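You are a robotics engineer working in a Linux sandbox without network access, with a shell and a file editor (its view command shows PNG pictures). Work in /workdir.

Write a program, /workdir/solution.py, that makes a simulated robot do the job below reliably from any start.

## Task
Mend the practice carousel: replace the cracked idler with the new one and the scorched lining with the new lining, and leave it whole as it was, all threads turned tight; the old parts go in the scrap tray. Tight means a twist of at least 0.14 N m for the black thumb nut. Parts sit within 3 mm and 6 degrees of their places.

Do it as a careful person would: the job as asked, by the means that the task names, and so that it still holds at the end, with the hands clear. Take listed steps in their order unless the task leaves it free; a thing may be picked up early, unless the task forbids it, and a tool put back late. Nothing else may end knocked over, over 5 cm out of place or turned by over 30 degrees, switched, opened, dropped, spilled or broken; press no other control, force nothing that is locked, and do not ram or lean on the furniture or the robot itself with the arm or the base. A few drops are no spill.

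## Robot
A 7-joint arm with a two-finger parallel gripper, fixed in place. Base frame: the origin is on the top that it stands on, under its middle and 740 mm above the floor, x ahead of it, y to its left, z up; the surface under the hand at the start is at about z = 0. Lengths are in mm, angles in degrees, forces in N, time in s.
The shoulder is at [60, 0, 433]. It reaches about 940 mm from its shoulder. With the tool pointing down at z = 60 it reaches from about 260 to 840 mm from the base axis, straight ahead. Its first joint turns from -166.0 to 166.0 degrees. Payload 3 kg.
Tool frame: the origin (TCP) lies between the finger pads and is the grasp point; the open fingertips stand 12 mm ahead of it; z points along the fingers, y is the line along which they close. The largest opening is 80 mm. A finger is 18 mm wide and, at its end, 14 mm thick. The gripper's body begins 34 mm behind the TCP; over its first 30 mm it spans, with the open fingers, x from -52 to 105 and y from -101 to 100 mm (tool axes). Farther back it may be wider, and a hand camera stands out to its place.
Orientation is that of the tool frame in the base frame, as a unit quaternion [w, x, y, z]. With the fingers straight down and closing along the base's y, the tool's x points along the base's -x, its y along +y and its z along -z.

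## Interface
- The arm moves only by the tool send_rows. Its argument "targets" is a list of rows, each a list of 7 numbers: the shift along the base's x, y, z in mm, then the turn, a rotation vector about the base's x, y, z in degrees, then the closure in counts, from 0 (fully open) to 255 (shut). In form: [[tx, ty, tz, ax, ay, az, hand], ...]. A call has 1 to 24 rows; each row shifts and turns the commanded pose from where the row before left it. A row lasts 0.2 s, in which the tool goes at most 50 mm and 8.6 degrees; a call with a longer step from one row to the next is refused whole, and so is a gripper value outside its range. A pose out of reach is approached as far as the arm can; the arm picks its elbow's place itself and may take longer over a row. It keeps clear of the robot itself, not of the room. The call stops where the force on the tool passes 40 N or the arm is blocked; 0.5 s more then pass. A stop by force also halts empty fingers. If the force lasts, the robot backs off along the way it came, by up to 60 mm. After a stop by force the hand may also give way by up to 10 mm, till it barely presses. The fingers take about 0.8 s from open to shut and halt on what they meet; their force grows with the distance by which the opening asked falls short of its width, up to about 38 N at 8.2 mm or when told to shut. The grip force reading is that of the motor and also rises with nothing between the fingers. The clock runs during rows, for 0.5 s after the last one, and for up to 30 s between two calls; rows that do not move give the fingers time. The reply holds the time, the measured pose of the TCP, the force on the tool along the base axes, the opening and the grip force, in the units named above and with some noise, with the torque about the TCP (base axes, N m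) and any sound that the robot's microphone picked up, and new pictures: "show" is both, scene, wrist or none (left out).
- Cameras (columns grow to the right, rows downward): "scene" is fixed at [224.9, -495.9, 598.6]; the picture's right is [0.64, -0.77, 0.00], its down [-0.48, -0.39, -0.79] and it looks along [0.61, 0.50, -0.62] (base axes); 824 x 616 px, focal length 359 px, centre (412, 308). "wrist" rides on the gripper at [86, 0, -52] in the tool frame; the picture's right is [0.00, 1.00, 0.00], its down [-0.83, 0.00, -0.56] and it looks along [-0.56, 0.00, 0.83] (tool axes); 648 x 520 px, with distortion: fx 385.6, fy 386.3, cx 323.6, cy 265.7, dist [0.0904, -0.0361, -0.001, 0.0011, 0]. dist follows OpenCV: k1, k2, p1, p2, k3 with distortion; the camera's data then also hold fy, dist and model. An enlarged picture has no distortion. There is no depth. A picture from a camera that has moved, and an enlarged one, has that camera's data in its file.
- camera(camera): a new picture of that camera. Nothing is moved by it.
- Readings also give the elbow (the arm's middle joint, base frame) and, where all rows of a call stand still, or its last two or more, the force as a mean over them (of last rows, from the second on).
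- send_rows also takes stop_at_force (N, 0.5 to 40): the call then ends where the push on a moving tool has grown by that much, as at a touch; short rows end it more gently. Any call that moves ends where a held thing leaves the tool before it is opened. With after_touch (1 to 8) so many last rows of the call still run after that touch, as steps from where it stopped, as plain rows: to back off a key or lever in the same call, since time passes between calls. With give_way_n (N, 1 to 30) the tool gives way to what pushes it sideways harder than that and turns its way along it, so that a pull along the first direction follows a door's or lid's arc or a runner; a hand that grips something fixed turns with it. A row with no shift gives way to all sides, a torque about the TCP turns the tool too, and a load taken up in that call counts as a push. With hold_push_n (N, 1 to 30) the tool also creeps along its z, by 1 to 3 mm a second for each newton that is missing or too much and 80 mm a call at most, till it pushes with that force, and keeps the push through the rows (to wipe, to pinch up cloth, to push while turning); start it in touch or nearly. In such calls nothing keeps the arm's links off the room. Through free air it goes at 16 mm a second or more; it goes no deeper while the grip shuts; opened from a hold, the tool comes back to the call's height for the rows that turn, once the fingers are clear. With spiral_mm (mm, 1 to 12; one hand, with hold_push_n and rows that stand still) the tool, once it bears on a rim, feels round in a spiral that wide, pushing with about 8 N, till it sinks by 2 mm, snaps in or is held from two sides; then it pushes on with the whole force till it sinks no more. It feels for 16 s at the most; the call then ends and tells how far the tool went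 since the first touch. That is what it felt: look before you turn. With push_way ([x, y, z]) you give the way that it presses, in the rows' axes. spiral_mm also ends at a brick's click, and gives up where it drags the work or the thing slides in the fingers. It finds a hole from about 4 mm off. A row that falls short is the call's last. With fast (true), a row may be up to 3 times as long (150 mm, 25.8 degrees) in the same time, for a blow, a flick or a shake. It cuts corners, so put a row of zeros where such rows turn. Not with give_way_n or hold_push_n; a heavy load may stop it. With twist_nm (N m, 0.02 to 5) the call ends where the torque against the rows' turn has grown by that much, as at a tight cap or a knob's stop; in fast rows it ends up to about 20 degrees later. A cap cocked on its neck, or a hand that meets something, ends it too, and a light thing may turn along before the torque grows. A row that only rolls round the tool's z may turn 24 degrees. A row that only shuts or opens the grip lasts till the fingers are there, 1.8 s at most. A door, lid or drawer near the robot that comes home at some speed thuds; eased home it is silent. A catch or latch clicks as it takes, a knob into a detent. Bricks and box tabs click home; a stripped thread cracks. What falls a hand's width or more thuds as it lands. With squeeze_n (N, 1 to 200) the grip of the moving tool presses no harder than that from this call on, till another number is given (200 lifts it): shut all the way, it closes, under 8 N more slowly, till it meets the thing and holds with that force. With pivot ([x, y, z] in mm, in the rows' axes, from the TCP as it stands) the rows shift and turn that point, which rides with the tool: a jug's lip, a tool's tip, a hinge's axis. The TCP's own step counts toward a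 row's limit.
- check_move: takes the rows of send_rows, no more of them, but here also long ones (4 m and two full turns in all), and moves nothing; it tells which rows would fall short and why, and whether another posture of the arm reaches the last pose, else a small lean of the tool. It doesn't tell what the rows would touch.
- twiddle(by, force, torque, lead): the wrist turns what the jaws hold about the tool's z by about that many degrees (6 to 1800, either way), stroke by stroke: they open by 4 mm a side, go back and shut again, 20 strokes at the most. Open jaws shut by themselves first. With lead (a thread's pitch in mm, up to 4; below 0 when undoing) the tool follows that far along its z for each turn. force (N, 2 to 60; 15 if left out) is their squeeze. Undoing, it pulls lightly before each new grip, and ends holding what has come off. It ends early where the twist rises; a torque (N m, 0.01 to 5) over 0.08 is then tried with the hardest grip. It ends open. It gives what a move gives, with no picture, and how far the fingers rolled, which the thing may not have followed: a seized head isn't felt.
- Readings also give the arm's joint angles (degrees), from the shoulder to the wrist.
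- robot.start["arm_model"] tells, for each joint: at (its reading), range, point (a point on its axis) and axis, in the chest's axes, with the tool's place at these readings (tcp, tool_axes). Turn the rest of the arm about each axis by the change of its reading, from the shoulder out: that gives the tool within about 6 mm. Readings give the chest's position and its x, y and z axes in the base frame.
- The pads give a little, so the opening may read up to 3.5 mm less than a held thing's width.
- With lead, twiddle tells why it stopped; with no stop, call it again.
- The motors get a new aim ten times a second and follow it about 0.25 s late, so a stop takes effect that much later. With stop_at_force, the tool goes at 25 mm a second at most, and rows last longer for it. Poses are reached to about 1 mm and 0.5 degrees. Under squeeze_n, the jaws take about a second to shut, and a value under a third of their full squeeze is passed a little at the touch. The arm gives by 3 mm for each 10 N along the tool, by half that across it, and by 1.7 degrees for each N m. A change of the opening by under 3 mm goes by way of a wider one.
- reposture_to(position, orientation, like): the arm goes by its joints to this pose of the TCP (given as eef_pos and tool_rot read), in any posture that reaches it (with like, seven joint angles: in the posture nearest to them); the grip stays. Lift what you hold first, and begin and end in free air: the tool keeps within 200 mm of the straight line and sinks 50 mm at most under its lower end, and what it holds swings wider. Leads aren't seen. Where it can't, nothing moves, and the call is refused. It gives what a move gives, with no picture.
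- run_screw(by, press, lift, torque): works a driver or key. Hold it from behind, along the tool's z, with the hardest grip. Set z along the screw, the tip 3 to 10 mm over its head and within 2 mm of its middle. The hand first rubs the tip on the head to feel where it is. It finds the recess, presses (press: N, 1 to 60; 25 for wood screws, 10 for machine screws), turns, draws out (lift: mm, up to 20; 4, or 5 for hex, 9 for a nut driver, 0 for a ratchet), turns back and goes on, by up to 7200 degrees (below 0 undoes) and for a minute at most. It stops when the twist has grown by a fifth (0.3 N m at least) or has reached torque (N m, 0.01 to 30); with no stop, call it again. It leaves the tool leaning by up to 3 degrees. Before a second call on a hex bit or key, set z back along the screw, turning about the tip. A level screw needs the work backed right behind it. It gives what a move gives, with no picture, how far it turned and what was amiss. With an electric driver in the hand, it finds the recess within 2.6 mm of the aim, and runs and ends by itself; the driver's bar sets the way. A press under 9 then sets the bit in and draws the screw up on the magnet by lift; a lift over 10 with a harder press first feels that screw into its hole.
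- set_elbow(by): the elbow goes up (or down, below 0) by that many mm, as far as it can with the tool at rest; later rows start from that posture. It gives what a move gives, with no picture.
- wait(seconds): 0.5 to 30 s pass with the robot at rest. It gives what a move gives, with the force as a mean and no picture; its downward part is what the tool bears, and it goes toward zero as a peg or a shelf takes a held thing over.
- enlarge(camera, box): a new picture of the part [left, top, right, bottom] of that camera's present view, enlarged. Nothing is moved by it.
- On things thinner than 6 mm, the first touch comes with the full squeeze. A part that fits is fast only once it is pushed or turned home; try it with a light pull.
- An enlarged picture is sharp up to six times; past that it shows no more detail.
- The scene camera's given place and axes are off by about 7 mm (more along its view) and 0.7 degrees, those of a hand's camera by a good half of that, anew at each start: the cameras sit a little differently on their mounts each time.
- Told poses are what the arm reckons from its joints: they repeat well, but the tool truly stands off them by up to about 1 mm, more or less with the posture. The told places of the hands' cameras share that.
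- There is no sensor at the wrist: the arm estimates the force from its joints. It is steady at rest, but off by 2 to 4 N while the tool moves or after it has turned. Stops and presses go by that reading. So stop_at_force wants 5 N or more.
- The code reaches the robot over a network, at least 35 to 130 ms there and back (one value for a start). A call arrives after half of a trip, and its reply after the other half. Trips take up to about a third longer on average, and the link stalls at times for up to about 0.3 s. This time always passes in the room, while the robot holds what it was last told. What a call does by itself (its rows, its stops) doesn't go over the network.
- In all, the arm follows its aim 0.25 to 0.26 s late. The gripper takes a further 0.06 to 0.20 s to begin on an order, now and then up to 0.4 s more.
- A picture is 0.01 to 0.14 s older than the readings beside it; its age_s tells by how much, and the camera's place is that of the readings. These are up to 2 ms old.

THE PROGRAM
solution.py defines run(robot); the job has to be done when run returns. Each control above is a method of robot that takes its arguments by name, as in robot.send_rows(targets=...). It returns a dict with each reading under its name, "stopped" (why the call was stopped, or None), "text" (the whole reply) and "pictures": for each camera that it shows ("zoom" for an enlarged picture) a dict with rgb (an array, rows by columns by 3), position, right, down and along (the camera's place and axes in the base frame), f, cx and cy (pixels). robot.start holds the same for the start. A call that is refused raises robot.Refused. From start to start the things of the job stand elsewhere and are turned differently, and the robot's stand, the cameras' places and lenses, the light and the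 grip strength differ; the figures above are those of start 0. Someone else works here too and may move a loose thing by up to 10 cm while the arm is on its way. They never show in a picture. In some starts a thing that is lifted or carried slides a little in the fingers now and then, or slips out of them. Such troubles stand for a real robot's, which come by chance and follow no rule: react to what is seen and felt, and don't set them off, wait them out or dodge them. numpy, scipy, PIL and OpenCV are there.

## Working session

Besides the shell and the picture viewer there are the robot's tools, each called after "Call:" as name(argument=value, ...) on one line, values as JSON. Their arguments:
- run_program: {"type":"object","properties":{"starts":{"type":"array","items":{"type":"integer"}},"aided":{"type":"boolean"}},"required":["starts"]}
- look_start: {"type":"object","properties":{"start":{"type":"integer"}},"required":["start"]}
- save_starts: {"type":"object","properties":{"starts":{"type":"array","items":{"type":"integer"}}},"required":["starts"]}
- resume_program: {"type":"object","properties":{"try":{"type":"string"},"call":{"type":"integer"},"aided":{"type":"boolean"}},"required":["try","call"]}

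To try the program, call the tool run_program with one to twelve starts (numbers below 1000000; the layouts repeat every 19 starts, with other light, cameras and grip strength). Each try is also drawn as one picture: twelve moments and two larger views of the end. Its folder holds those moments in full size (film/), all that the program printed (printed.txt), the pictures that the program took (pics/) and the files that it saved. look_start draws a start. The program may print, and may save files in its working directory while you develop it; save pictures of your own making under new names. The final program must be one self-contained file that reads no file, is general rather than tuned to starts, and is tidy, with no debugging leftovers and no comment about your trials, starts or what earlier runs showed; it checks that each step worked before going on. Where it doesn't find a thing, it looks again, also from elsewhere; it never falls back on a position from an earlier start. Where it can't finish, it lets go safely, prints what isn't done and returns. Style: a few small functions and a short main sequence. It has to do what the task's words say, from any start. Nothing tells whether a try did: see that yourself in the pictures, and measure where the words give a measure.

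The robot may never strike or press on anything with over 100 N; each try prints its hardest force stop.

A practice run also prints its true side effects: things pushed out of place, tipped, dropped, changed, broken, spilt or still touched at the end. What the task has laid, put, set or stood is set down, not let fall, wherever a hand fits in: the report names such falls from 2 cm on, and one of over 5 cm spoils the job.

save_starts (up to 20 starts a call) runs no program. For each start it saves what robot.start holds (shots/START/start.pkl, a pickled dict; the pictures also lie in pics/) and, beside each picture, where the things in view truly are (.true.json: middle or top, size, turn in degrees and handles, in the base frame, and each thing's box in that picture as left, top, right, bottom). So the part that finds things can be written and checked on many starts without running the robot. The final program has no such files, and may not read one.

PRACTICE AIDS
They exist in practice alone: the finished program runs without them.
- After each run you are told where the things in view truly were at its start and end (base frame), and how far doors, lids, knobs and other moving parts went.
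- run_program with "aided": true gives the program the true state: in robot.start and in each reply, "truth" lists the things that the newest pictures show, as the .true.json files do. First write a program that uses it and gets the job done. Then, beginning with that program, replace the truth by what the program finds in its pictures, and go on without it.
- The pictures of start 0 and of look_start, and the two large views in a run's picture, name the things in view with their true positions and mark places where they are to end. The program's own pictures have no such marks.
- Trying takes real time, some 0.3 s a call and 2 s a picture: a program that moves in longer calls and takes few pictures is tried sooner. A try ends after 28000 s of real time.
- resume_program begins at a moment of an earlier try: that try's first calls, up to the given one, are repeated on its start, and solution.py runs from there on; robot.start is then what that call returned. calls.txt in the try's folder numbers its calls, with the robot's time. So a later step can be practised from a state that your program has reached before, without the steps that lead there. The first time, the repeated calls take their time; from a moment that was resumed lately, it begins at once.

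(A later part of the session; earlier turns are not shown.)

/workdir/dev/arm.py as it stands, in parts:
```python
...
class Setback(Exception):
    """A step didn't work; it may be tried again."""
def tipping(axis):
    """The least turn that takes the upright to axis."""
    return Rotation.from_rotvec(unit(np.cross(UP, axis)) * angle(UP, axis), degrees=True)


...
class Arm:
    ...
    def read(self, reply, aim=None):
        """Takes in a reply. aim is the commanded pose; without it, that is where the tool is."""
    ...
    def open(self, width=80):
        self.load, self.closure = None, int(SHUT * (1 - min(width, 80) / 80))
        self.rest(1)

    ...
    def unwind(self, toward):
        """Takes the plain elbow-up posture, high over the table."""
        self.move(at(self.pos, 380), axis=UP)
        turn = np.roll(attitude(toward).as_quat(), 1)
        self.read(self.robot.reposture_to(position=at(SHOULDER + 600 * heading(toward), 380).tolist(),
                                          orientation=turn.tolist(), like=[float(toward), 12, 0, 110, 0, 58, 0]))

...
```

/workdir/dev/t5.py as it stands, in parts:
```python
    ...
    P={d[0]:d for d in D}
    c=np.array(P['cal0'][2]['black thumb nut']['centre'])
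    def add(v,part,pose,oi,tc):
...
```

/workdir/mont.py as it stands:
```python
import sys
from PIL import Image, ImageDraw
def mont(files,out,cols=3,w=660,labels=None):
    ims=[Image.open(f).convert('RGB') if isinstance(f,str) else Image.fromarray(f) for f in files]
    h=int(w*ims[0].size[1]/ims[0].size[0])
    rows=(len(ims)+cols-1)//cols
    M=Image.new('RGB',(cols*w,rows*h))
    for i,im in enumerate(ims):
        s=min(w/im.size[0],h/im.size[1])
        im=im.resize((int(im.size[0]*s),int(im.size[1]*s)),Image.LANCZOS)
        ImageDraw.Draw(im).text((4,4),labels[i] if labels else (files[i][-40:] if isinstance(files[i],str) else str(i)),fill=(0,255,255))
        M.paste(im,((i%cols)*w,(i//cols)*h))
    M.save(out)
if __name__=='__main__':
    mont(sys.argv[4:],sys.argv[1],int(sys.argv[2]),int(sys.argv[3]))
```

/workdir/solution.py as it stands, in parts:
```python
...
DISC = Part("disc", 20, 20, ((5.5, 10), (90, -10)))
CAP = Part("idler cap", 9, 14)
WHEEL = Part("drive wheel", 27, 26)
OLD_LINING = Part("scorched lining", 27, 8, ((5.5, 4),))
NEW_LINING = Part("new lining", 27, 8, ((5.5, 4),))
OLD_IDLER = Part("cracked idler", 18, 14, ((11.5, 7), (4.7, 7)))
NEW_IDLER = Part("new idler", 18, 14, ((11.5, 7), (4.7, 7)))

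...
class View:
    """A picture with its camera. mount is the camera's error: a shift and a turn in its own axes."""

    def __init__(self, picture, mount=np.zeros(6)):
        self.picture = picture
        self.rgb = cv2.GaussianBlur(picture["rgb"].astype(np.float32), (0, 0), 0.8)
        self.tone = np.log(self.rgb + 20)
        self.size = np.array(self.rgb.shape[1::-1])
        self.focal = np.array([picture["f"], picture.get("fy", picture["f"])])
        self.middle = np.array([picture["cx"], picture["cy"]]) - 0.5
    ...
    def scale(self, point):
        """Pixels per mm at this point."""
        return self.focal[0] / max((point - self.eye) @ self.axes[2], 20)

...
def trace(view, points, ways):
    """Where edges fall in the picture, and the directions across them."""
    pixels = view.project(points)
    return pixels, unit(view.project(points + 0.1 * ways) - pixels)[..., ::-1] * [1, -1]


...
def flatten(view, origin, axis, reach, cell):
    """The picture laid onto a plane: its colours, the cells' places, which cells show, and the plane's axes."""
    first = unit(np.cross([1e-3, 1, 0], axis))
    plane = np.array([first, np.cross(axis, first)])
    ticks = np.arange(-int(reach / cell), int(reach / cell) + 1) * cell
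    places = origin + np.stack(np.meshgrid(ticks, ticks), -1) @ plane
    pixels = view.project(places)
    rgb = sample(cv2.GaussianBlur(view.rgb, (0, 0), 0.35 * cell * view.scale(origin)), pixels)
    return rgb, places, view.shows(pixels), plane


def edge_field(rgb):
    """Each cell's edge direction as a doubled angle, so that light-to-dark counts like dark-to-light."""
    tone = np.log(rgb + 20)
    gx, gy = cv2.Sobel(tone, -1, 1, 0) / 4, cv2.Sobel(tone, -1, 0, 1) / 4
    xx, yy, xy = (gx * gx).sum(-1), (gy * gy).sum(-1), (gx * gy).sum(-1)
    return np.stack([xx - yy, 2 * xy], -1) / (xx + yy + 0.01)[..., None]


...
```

```bash
cd /workdir/dev && mkdir -p old && cp vis.py arm.py old/ && cat > vis.py <<'E'
"""Mends the practice carousel: takes it apart, scraps the idler and the lining, fits the new ones and closes it.

Things are found by fitting their outlines to pictures from the wrist. Each step first looks where its part is,
and is repeated until a look shows the part where it belongs. Lengths are in mm, angles in degrees.
"""
from dataclasses import dataclass, field, replace

import cv2
import numpy as np
from scipy.spatial.transform import Rotation

# ---------------------------------------------------------------- geometry

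UP = np.array([0.0, 0.0, 1.0])


def unit(v):
    return v / np.maximum(np.linalg.norm(v, axis=-1, keepdims=True), 1e-9)


def heading(degrees):
    """The level unit vector at that angle from the base's x."""
    a = np.radians(degrees)
    return np.stack([np.cos(a), np.sin(a), 0 * a], axis=-1)


def leaning(degrees, toward):
    return np.cos(np.radians(degrees)) * UP + np.sin(np.radians(degrees)) * heading(toward)


def bearing(v):
    return np.degrees(np.arctan2(v[1], v[0]))


def angle(a, b):
    return np.degrees(np.arccos(np.clip(np.dot(a, b), -1, 1)))


def wrap(degrees, near=0.0):
    return (degrees - near + 180) % 360 - 180 + near


def at(point, z):
    return np.array([point[0], point[1], z], float)


def apart(a, b):
    return np.linalg.norm((a - b)[..., :2], axis=-1)


@dataclass
class Pose:
    """Where a thing's middle is, its upward axis, the way of its length, and how well the pictures bear that out."""
    centre: np.ndarray
    axis: np.ndarray = field(default_factory=UP.copy)
    way: np.ndarray = field(default_factory=lambda: heading(0))
    score: float = 0.0


def likeliest(poses):
    return sorted(poses, key=lambda pose: -pose.score)


# ---------------------------------------------------------------- the things of the job

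@dataclass(frozen=True)
class Round:
    """A round part. rings are (radius, height over its middle) of further circles; grip is the TCP's height over it."""
    name: str
    radius: float
    height: float
    colour: tuple = None
    rings: tuple = ()
    grip: float = 0

    @property
    def circles(self):
        return ((self.radius, self.height / 2),) + self.rings

    @property
    def span(self):
        return max(self.circles)[0]

    def outline(self, pose, eye):
        """Points on the edges that show from eye, and the way that each edge runs."""
        to_eye = eye - pose.centre
        axis = pose.axis if pose.axis @ to_eye > 0 else -pose.axis
        side = unit(np.cross(axis, to_eye + 1e-3))
        near = np.cross(side, axis)
        limb = np.arccos(min(1, self.radius / max(near @ to_eye, 1e-3)))
        points, ways = [], []
        for radius, height, arc in [(*c, np.pi) for c in self.circles] + [(self.radius, -self.height / 2, limb)]:
            count = int(arc * 5 * radius ** 0.5)
            a = ((np.arange(count) + 0.5) / max(count, 1) * 2 - 1)[:, None] * arc
            points.append(radius * (np.cos(a) * near + np.sin(a) * side) + height * axis)
            ways.append(np.cos(a) * side - np.sin(a) * near)
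        flank = np.linspace(-0.4, 0.4, int(self.height * (near @ unit(to_eye))))[:, None] * self.height * axis
        for a in (limb, -limb):
            points.append(self.radius * (np.cos(a) * near + np.sin(a) * side) + flank)
            ways.append(np.tile(axis, (len(flank), 1)))
        return pose.centre + np.concatenate(points), np.concatenate(ways)

    def skin(self, pose):
        """Points that show the part's colour from any side."""
        radius, height = max(self.circles)
        return pose.centre + tipping(pose.axis).apply(0.8 * radius * heading(np.arange(0, 360, 20)) + 0.6 * height * UP)

    def standing(self, centre):
        return [Pose(centre)]

    def lying(self, pose):
        return [pose, Pose(pose.centre)] + [Pose(pose.centre, leaning(lean, toward))
                                            for lean, step in ((14, 60), (28, 40), (48, 30), (68, 30), (90, 24))
                                            for toward in range(0, 360, step)]

    def relief(self, pose, points):
        """Its height over these points, falling off steeply round it."""
        return np.max([pose.centre[2] + height - 4 * np.maximum(apart(points, pose.centre) - radius - 2, 0)
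                       for radius, height in self.circles], axis=0)


@dataclass(frozen=True)
class Oblong:
    """An oblong thing that lies flat; a hollow one has only walls."""
    name: str
    size: tuple
    height: float
    colour: tuple = None
    hollow: bool = False

    @property
    def span(self):
        return np.hypot(*self.size) / 2

    def axes(self, pose):
        return np.array([pose.way, np.cross(UP, pose.way)])

    def outline(self, pose, eye):
        corners = np.array([[1, 1], [-1, 1], [-1, -1], [1, -1]]) * self.size / 2 @ self.axes(pose)
        sides = np.roll(corners, 1, axis=0) - corners
        points = np.concatenate([corners + share * sides for share in np.linspace(0.08, 0.92, 30)])
        return pose.centre + points + self.height / 2 * UP, np.tile(unit(sides), (30, 1))

    def skin(self, pose):
        return pose.centre + 0.7 * (self.outline(pose, None)[0] - pose.centre)

    def standing(self, centre):
        return [Pose(centre, way=heading(toward)) for toward in range(0, 180, 5)]

    def lying(self, pose):
        return [pose]

    def outside(self, pose, points):
        """How far these points are outside its rim; below 0 inside."""
        return np.max(abs((points - pose.centre) @ self.axes(pose).T) - np.array(self.size) / 2, axis=-1)

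    def relief(self, pose, points):
        gap = self.outside(pose, points)
        return self.height - 4 * np.maximum((abs(gap + 2) - 2 if self.hollow else gap) - 2, 0)


NUT = Round("thumb nut", 12, 16, (28, 27, 26), ((3.5, 8),), grip=6)
DISC = Round("disc", 19.9, 18, (165, 162, 148), ((5.5, 9), (90.2, -9)), grip=5)
CAP = Round("idler cap", 9, 14, (25, 48, 90), grip=7)
OLD_LINING = Round("scorched lining", 27, 8, (70, 48, 30), ((5.5, 4),), grip=9.5)
NEW_LINING = Round("new lining", 27, 8, (165, 118, 58), ((5.5, 4),), grip=9.5)
OLD_IDLER = Round("cracked idler", 17.9, 14, (75, 73, 68), ((11.4, 7), (4.7, 7)), grip=8)
NEW_IDLER = Round("new idler", 17.9, 14, (140, 42, 22), ((11.4, 7), (4.7, 7)), grip=8)
WHEEL = Round("drive wheel", 27, 26)
SPINDLE = Round("spindle", 5, 112)
BASE = Oblong("base", (200, 160), 36)
TRAY = Oblong("scrap tray", (180, 120), 30, (130, 42, 36), hollow=True)
BOARD = Oblong("spares board", (150, 80), 6, (165, 135, 80))

SEAT = {OLD_IDLER: 46, NEW_IDLER: 46, CAP: 61, WHEEL: 52, SPINDLE: 56, OLD_LINING: 69, NEW_LINING: 69, DISC: 90,
        NUT: 108}


def tipping(axis):
    """The least turn that takes the upright to axis."""
    return Rotation.from_rotvec(unit(np.cross(UP, axis + [1e-6, 0, 0])) * angle(UP, axis), degrees=True)


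# ---------------------------------------------------------------- pictures

class View:
    """A picture with its camera. mount is the camera's error: a shift and a turn in its own axes."""

    def __init__(self, picture, mount, rows=None):
        self.picture = picture
        self.rgb = cv2.GaussianBlur(picture["rgb"][:rows].astype(np.float32), (0, 0), 0.8)
        self.size = np.array(self.rgb.shape[1::-1])
        self.focal = np.array([picture["f"], picture.get("fy", picture["f"])])
        self.middle = np.array([picture["cx"], picture["cy"]]) - 0.5
        self.lens = np.array(picture.get("dist", np.zeros(5)), float)
        self.remount(mount)

    def remount(self, mount):
        told = np.array([self.picture[k] for k in ("right", "down", "along")])
        self.eye = self.picture["position"] + mount[:3] @ told
        self.axes = Rotation.from_rotvec(mount[3:], degrees=True).as_matrix() @ told

    def project(self, points):
        p = (points - self.eye) @ self.axes.T
        x, y = (p[..., i] / np.maximum(p[..., 2], 1) for i in (0, 1))
        k1, k2, p1, p2, k3 = self.lens
        r2 = np.minimum(x * x + y * y, 1.3)
        k = 1 + r2 * (k1 + r2 * (k2 + r2 * k3)) + 2 * np.clip(p1 * y + p2 * x, -0.01, 0.01)
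        return np.stack([x * k + p2 * r2, y * k + p1 * r2], -1) * self.focal + self.middle

    def ground(self):
        """The point of the table in the middle of the picture."""
        return self.eye - self.axes[2] * self.eye[2] / self.axes[2, 2]

    def scale(self, point):
        """Pixels per mm at this point."""
        return self.focal[0] / max((point - self.eye) @ self.axes[2], 20)

    def shows(self, pixels):
        return np.all((pixels > 3) & (pixels < self.size - 4), axis=-1)

    def flatten(self, origin, normal, reach, cell):
        """The picture laid onto a plane: its colours, the cells' places, which cells show, and the plane's axes."""
        plane = tipping(normal).apply(np.eye(3)[:2])
        ticks = np.arange(-int(reach / cell), int(reach / cell) + 1) * cell
        places = origin + np.stack(np.meshgrid(ticks, ticks), -1) @ plane
        pixels = self.project(places)
        blur = min(0.35 * cell * self.focal[0] / np.linalg.norm(origin - self.eye), 8)
        return sample(cv2.GaussianBlur(self.rgb, (0, 0), blur), pixels), places, self.shows(pixels), plane


def sample(image, pixels):
    grid = np.clip(pixels, -9, 9999).astype(np.float32).reshape(-1, pixels.shape[-2], 2)
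    values = cv2.remap(image, grid, None, cv2.INTER_LINEAR, borderMode=cv2.BORDER_REPLICATE)
    return values.reshape(pixels.shape[:-1] + image.shape[2:])


def tone(rgb):
    return np.log(np.asarray(rgb, np.float32) + 20)


def likeness(rgb, colour):
    """From 0 to 1: whether rgb may be that colour, in other light or paled by a gleam."""
    seen, own = tone(rgb), tone(colour)
    shade = seen.mean(-1) - own.mean()
    seen, own = seen - seen.mean(-1, keepdims=True), own - own.mean()
    depth = np.clip(seen @ own / (own @ own + 1e-6), 0.7, 1.3)
    return np.exp(-(((seen - depth[..., None] * own) ** 2).sum(-1) / 0.15 ** 2) ** 2 - (shade / 0.9) ** 4)


def trace(view, points, ways):
    """Where edges fall in the picture, and the directions across them."""
    pixels = view.project(points)
    return pixels, unit(view.project(points + 0.1 * ways) - pixels)[..., ::-1] * [1, -1]


def evidence(view, thing, pose):
    """From 0 to 1: how much of the thing's outline lies on edges that run its way, with its colour inside."""
    pixels, across = trace(view, *thing.outline(pose, view.eye))
    across = across * max(1, 0.25 * view.scale(pose.centre))
    cross, along = (((tone(sample(view.rgb, pixels + d)) - tone(sample(view.rgb, pixels - d))) ** 2).sum(-1)
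                    for d in (across, across[:, ::-1] * [1, -1]))
    seen = view.shows(pixels)
    edges = (seen * (cross - along) / (cross + along + 0.004)).sum() / max(seen.sum(), len(seen) / 2)
    skin = view.project(thing.skin(pose))
    colour = likeness(sample(view.rgb, skin), thing.colour) @ view.shows(skin) / max(view.shows(skin).sum(), 1)
    return edges * min(1, colour / 0.6)


def nearest_edges(view, points, ways, reach):
    """For each outline point: the picture's edge within reach, the direction across it and its weight."""
    pixels, across = trace(view, points, ways)
    span = max(reach * view.scale(points.mean(0)), 2.0)
    steps = np.linspace(-span, span, 25)
    profile = sample(view.rgb, pixels[:, None] + steps[:, None] * across[:, None])
    profile /= profile.mean(1, keepdims=True) + 20
    slope = np.linalg.norm(profile[:, 2:] - profile[:, :-2], axis=-1) / max(span / 6, 1) ** 0.5
    left, mid, right = slope[:, :-2], slope[:, 1:-1], slope[:, 2:]
    merit = (mid >= left) * (mid > right) * mid ** 2 / (mid ** 2 + 0.006) * np.exp(-(steps[2:-2] / span) ** 2)
    best = np.arange(len(points)), merit.argmax(1)
    between = 0.5 * (right - left)[best] / np.maximum((2 * mid - left - right)[best], 1e-6)
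    shift = steps[2:-2][best[1]] + np.clip(between, -1, 1) * span / 12
    return pixels + shift[:, None] * across, across / view.scale(points.mean(0)), merit[best] * view.shows(pixels)


def robust_step(misses, weight, reach, stiffness):
    """The change that brings misses(change) to nought, heedless of outliers; stiffness holds each number back."""
    change = np.zeros(len(stiffness))
    now = misses(change)
    slopes = np.stack([(misses(d * 0.01) - now) / 0.01 for d in np.eye(len(change))], 1)
    for spread in (0.5, 0.3, 0.2, 0.15):
        w = weight / (1 + ((now + slopes @ change) / (spread * reach)) ** 2) ** 2
        change = -np.linalg.solve(slopes.T @ (slopes * w[:, None]) + np.diag(stiffness), slopes.T @ (w * now))
    return change


FREE = (0.01, 0.01, 0.01, 0.003, 0.003, 0.003)
UPRIGHT = (0.01, 0.01, 0.01, 1e9, 1e9, 0.003)
LEVEL = (0.01, 0.01, 1e9, 1e9, 1e9, 0.003)


def fit(views, thing, pose, stiffness=FREE, reaches=(3, 2, 2, 1.2, 1.2, 0.7, 0.7)):
    """Draws a thing's outline onto the edges in the pictures, starting from pose."""
    for reach in reaches:
        outlines = [thing.outline(pose, view.eye) for view in views]
        edges = [nearest_edges(view, *outline, reach) for view, outline in zip(views, outlines)]

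        def misses(change):
            return np.concatenate([
                ((view.project(points + change[:3] + np.cross(np.radians(change[3:]), points - pose.centre))
                  - found) * across).sum(1) for view, (points, _), (found, across, _) in zip(views, outlines, edges)])

        change = robust_step(misses, np.concatenate([edge[2] for edge in edges]), reach, stiffness)
        turn = Rotation.from_rotvec(change[3:], degrees=True)
        pose = Pose(pose.centre + change[:3], turn.apply(pose.axis), turn.apply(pose.way))
    return replace(pose, score=np.mean([evidence(view, thing, pose) for view in views]))


def edge_field(rgb):
    """Each cell's edge direction as a doubled angle, so that light-to-dark counts like dark-to-light."""
    gx, gy = cv2.Sobel(tone(rgb), -1, 1, 0) / 4, cv2.Sobel(tone(rgb), -1, 0, 1) / 4
    xx, yy, xy = (gx * gx).sum(-1), (gy * gy).sum(-1), (gx * gy).sum(-1)
    return [cv2.GaussianBlur(part / (xx + yy + 0.01), (0, 0), 0.8) for part in (xx - yy, 2 * xy)]


def search(view, thing, poses, reach, normal=UP, allowed=None):
    """Slides each of these poses, which share a centre, across normal to where it suits the picture best."""
    size = thing.span + thing.height
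    cell = max(0.7, size / 45, reach / 200)
    half = int(2 * size / cell)
    origin = poses[0].centre + normal * thing.height / 2
    rgb, places, seen, plane = view.flatten(origin, normal, reach + size, cell)
    edges, colour = edge_field(rgb), likeness(rgb, thing.colour)
    within = (np.linalg.norm(places - origin, axis=-1) <= reach) & (allowed(places) if allowed else True)

    def on_plane(points):
        rays = points - view.eye
        return (view.eye + rays * ((origin - view.eye) @ normal / (rays @ normal))[:, None] - origin) @ plane.T

    def mean_at(image, spots, weights=1.0):
        cells = np.clip(np.round(spots / cell).astype(int), -half, half)
        middle = abs(cells).max()
        stencil = np.zeros((2 * middle + 1,) * 2, np.float32)
        np.add.at(stencil, tuple(cells.T[::-1] + middle), weights / len(spots))
        return cv2.filter2D(image * seen, -1, stencil, borderType=cv2.BORDER_CONSTANT)

    found = []
    for pose in poses:
        points, ways = thing.outline(pose, view.eye)
        spots, skin = on_plane(points), on_plane(thing.skin(pose))
        x, y = unit(on_plane(points + 0.1 * ways) - spots).T
        shape = mean_at(edges[0], spots, y * y - x * x) + mean_at(edges[1], spots, -2 * x * y)
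        match = within * mean_at(colour, skin) * (shape + 0.15 * (1 - mean_at(colour, 2 * skin - skin.mean(0))))
        _, score, _, (column, row) = cv2.minMaxLoc(match)
        found.append(replace(pose, centre=places[row, column] + pose.centre - origin, score=score))
    return likeliest(found)


def settle(view, thing, pose, reach):
    """The pose near this one that suits the picture best, however the thing lies."""
    if isinstance(thing, Oblong):
        return fit([view], thing, pose, LEVEL, (8, 6, 4, 3, 2))
    tries = search(view, thing, thing.lying(pose), reach, unit(view.eye - pose.centre))
    return likeliest(fit([view], thing, start) for start in [pose] + tries[:5])[0]


def sightings(views, thing, centres, reach, allowed=None):
    """Where the thing may be, within reach of any of centres(view); the likeliest first."""
    rough = [(search(view, thing, thing.standing(centre), reach, UP, allowed)[0], view)
             for view in views for centre in centres(view)]
    rough.sort(key=lambda pair: -pair[0].score)
    return likeliest(settle(view, thing, pose, 0.6 * thing.span) for pose, view in rough[:2 + len(views)])
E
cat > tools.py <<'E'
import json, numpy as np, cv2, sys, pickle, time, glob
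sys.path.insert(0,'/workdir')
from PIL import Image
from mont import mont
np.set_printoptions(suppress=True,precision=2,linewidth=200)
def load(path):
    path=path.replace('.png','')
    d=json.load(open(path+'.json'))
    d={k:(np.array(v) if isinstance(v,list) else v) for k,v in d.items()}
    d['rgb']=np.array(Image.open(path+'.png').convert('RGB'))
    return d
def draw(view,pts,im=None,col=(0,255,0),gamma=0.7):
    if im is None: im=(255*(view.picture['rgb']/255.)**gamma).astype(np.uint8).copy()
    for u,v in view.project(pts):
        if abs(u)<5000 and abs(v)<5000: cv2.circle(im,(int(round(u*16)),int(round(v*16))),24,col,-1,cv2.LINE_AA,4)
    return im
E
cat > t7.py <<'E'
from tools import *
from vis import *
M=pickle.load(open('mounts_ref.pkl','rb'))
N={NUT:'black thumb nut',DISC:'carousel disc'}
COL={}
for s in M:
    D=pickle.load(open(f'/workdir/runs/012_start{s}/data.pkl','rb'))
    P={d[0]:d for d in D}; T=P['cal3'][2]
    views=[View(P[t][1],M[s],364) for t in ('high0','high1')]
    o=[]
    for th in (DISC,TRAY,BOARD,NEW_IDLER,NEW_LINING):
        t=time.time()
        fl=(81,) if th is DISC else (0,) if isinstance(th,Oblong) else (0,18,36,70)
        ps=sightings(views,th,lambda v:[at(v.ground(),z+th.height/2) for z in fl],400)
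        p=ps[0]; tr=T[N.get(th,th.name)]
        wrong=[q.score for q in ps if apart(q.centre,np.array(tr['centre']))>25]
        o.append(f"{th.name[-5:]} {np.round(p.centre-tr['centre']).astype(int)} {wrap(2*(bearing(p.way)-tr['yaw']))/2 if isinstance(th,Oblong) else angle(p.axis,UP)-tr['tilt']:.0f} {p.score:.2f}/{max(wrong+[0]):.2f} {time.time()-t:.1f}s")
        v=max(views,key=lambda v:evidence(v,th,p))
        COL.setdefault(th.name,[]).append(np.median(sample(v.rgb,v.project(th.skin(p))),0))
    print(s,' | '.join(o))
for k,c in COL.items(): print(k,np.array(c).round().astype(int).tolist())
E
time python3 t7.py
```

```text
0 disc [-2  1  3] 0 0.77/0.00 1.5s |  tray [-2  2  0] 0 0.95/0.00 2.7s | board [ -1   0 -10] 1 0.80/0.00 3.7s | idler [-1  0 -2] 1 0.96/0.00 2.3s | ining [  0  -5 -13] 7 0.88/0.00 2.9s
1 disc [1 0 5] 0 0.62/0.14 1.6s |  tray [0 1 0] -0 0.89/0.00 2.7s | board [  3   0 -10] 1 0.89/0.60 3.7s | idler [ 1 -2 -4] 2 0.93/0.74 2.1s | ining [  8  -6 -17] 7 0.89/0.00 2.5s
2 disc [2 0 4] 0 0.74/0.31 1.1s |  tray [ 1 -1  0] 0 0.97/0.00 2.2s | board [  3  -1 -10] 1 0.81/0.00 3.4s | idler [2 2 0] 1 0.92/0.00 2.1s | ining [  9  -5 -17] 9 0.88/0.00 2.3s
3 disc [-1  2  6] 3 0.61/0.31 1.2s |  tray [-5  2  0] 0 0.91/0.00 2.8s | board [-39  96 -10] -15 0.56/0.56 4.1s | idler [-2 -1  0] -2 0.95/0.80 2.1s | ining [  1 -16 -19] 5 0.71/0.56 2.4s
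4 disc [ 1 -1  3] 0 0.75/0.19 1.3s |  tray [ 1 -3  0] 0 0.97/0.00 2.9s | board [  2  -3 -10] 0 0.84/0.00 4.2s | idler [ 3 -4 -4] 0 0.91/0.70 2.1s | ining [  8  -8 -16] 6 0.89/0.00 2.4s
5 disc [0 0 4] 0 0.77/0.00 1.4s |  tray [0 0 0] 1 0.96/0.00 3.5s | board [  2   0 -10] 0 0.89/0.00 3.7s | idler [ 7 -1 -6] 2 0.91/0.00 2.2s | ining [ 5 -1 -8] 4 0.82/0.71 2.7s
7 disc [-2  1  4] 0 0.73/0.24 1.4s |  tray [-5  1  0] -0 0.95/0.00 2.5s | board [ -1   2 -10] 2 0.77/0.51 3.5s | idler [ 0  0 -3] 1 0.94/0.00 2.1s | ining [-3  5  5] 2 0.80/0.62 2.4s
8 disc [1 1 4] 0 0.75/0.20 1.1s |  tray [ 1 -2  0] 1 0.91/0.00 2.5s | board [  2   0 -10] 0 0.77/0.49 3.6s | idler [ 6 -1 -6] -2 0.86/0.00 2.0s | ining [ 11  -6 -17] 5 0.82/0.00 2.4s
10 disc [ 1 -5 -5] 3 0.57/0.20 1.3s |  tray [-2 -2  0] -0 0.96/0.00 2.5s | board [  2  -3 -10] -1 0.81/0.00 3.5s | idler [ 3 -6 -4] 1 0.93/0.72 2.1s | ining [  6  -5 -13] 4 0.87/0.00 2.4s
12 disc [0 5 7] 1 0.60/0.27 1.4s |  tray [-3  0  0] -0 0.98/0.00 2.3s | board [-54 190 -10] -82 0.61/0.61 3.5s | idler [ 0 -1 -2] 1 0.96/0.00 2.3s | ining [-2 -4 -6] 3 0.77/0.62 2.5s
13 disc [-1 -1  4] 0 0.70/0.21 1.3s |  tray [-3 -1  0] 0 0.97/0.00 3.4s | board [-50 201 -10] 75 0.62/0.62 5.2s | idler [ 1  0 -3] -1 0.94/0.00 2.9s | ining [ 0  7 10] 1 0.74/0.61 3.4s
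16 disc [-2  0  4] 0 0.77/0.22 1.6s |  tray [-2  1  0] -0 0.95/0.00 3.4s | board [ -2  -1 -10] 0 0.73/0.48 5.1s | idler [ 2 -2 -5] 1 0.93/0.00 2.7s | ining [  4  -6 -12] 4 0.88/0.00 3.4s
disc [[179, 184, 171], [138, 143, 129], [193, 203, 194], [183, 178, 162], [183, 173, 160], [170, 160, 137], [174, 184, 174], [151, 150, 137], [164, 167, 152], [182, 182, 157], [194, 195, 174], [190, 194, 175]]
scrap tray [[110, 47, 41], [88, 40, 34], [118, 55, 51], [127, 67, 60], [109, 43, 37], [112, 44, 35], [118, 59, 54], [90, 44, 39], [114, 62, 56], [127, 69, 59], [138, 75, 66], [123, 67, 59]]
spares board [[154, 137, 95], [124, 108, 73], [172, 154, 112], [181, 145, 95], [163, 131, 91], [160, 127, 80], [175, 159, 115], [133, 104, 70], [145, 122, 82], [161, 130, 87], [134, 104, 60], [182, 147, 91]]
new idler [[157, 68, 45], [115, 46, 27], [172, 78, 52], [141, 53, 32], [138, 59, 34], [154, 60, 35], [171, 74, 46], [110, 45, 23], [132, 57, 38], [176, 73, 43], [133, 51, 29], [174, 73, 45]]
new lining [[152, 120, 68], [120, 93, 50], [171, 138, 82], [156, 113, 63], [154, 109, 62], [160, 115, 59], [150, 119, 70], [133, 98, 55], [159, 123, 69], [160, 123, 64], [165, 126, 70], [182, 141, 78]]
real	2m36.545s
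user	2m35.920s
sys	0m0.908s
```

```bash
cd /workdir/dev && python3 - <<'E'
s=open('vis.py').read()
s=s.replace("(165, 162, 148)","(172, 172, 158)").replace("(130, 42, 36)","(112, 48, 42)").replace("(165, 135, 80)","(160, 132, 88)").replace("(140, 42, 22)","(135, 50, 30)").replace("(165, 118, 58)","(155, 115, 62)")
s+='''

def calibrate(views, centre):
    """The wrist camera's mount error and the spindle's place, from pictures all round the closed carousel."""
    outlines = []
    for view in views:
        disc = fit([view], DISC, search(view, DISC, [Pose(at(centre, SEAT[DISC]))], 30)[0], UPRIGHT, (6, 4, 3, 2))
        disc = fit([view], DISC, disc)
        nut = fit([view], NUT, replace(disc, centre=disc.centre + (SEAT[NUT] - SEAT[DISC]) * UP), LEVEL, (1.5, 1))
        if disc.score < SEEN:
            raise Setback("the carousel doesn't show from close by")
        for part, pose in ((DISC, disc), (NUT, nut)):
            points, ways = part.outline(pose, view.eye)
            shape = tipping(pose.axis).inv().apply(points - pose.centre) + at(centre, SEAT[part])
            outlines.append((view, 6 if part is NUT else 8, shape, *nearest_edges(view, points, ways, 1)))

    def misses(change):
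        for view in views:
            view.remount((found + change)[:6])
        return np.concatenate([((view.project(shape + at((found + change)[first:], 0)) - edge) * across).sum(1)
                               for view, first, shape, edge, across, _ in outlines])

    found, weight = np.zeros(10), np.concatenate([outline[-1] for outline in outlines])
    for reach in (30, 4, 1.5):
        found = found + robust_step(misses, weight, reach, [0.05] * 3 + [5] * 3 + [0.001] * 4)
    return found[:6], at(centre, 0) + at(found[6:], 0)
'''
s=s.replace("FREE = (0.01","FAINT, SEEN, SURE = 0.2, 0.35, 0.55\nFREE = (0.01")
open('vis.py','w').write(s)
E
cat > t8.py <<'E'
from tools import *
from vis import *
M=pickle.load(open('mounts_ref.pkl','rb'))
for s in M:
    D=pickle.load(open(f'/workdir/runs/012_start{s}/data.pkl','rb'))
    P={d[0]:d for d in D}; T=P['cal3'][2]; c=np.array(T['black thumb nut']['centre'])
    views=[View(P['cal%d'%i][1],np.zeros(6),364) for i in range(4)]
    t=time.time(); m,sp=calibrate(views,c+[6,-5,0])
    # where the TCP falls under both mounts
    d=P['cal0']; v=views[0]; o=[]
    for dz in (0,60,140):
        v.remount(M[s]); q=(np.array(d[3])-dz*UP-v.eye)@v.axes.T; v.remount(m); o.append(v.eye+q@v.axes-d[3]+dz*UP)
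    print(s,m,(sp-c)[:2],*o,round(time.time()-t,1))
E
python3 t8.py
```

```text
0 [-1.01  2.01 -2.17 -0.35 -0.02 -0.36] [-1.2   0.81] [-0.04 -0.2   0.23] [-0.03 -0.13  0.23] [ 0.   -0.02  0.23] 0.2
1 [ 0.71 -4.77 -3.46 -0.71 -0.15 -0.03] [ 1.35 -0.07] [-0.01 -0.04  0.2 ] [-0.03 -0.03  0.2 ] [-0.05 -0.01  0.2 ] 0.2
2 [-2.27  2.86 -1.87 -0.13  0.09  0.12] [0.96 0.17] [-0.01  0.08  0.27] [0.   0.04 0.27] [ 0.01 -0.03  0.27] 0.2
3 [-2.14 -2.86  2.08  0.11 -0.11 -0.15] [-1.72 -0.47] [ 0.1  -0.14  0.1 ] [ 0.07 -0.06  0.09] [0.02 0.03 0.09] 0.2
4 [-0.67 -0.31 -0.9  -0.01 -0.07 -0.08] [ 1.02 -1.36] [-0.15 -0.01  0.18] [-0.09 -0.01  0.19] [-0.01 -0.01  0.19] 0.2
5 [ 1.07  0.23 -1.3  -0.05 -0.21 -0.3 ] [-0.92  0.8 ] [-0.05 -0.11  0.13] [-0.02 -0.05  0.12] [0.01 0.03 0.11] 0.2
7 [ 4.04  0.64  5.56 -0.38  0.01 -0.  ] [-1.4   1.05] [ 0.02 -0.05  0.06] [-0.   -0.03  0.06] [-0.03 -0.01  0.05] 0.2
8 [-1.06  0.49 -5.84 -0.23  0.    0.1 ] [0.85 0.29] [ 0.15 -0.22  0.29] [ 0.09 -0.12  0.28] [0.02 0.01 0.28] 0.2
10 [-2.77  2.69  7.3   0.36  0.12  0.13] [ 1.05 -0.84] [ 0.24 -0.06  0.01] [ 0.13 -0.03  0.01] [-0.02  0.01  0.02] 0.2
12 [ 2.04  2.66 -1.84 -0.01  0.34  0.34] [-0.63  0.86] [-0.24 -0.19  0.24] [-0.14 -0.11  0.24] [-0.02  0.01  0.24] 0.3
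13 [-0.8   2.3  -5.22 -0.13 -0.12 -0.23] [-0.99 -0.33] [ 0.   -0.07  0.36] [ 0.01 -0.04  0.35] [0.02 0.02 0.35] 0.3
16 [ 3.29 -4.07 -8.95 -0.34  0.24  0.14] [-1.39 -0.34] [-0.06  0.02  0.29] [-0.02 -0.    0.3 ] [ 0.02 -0.04  0.3 ] 0.2
```

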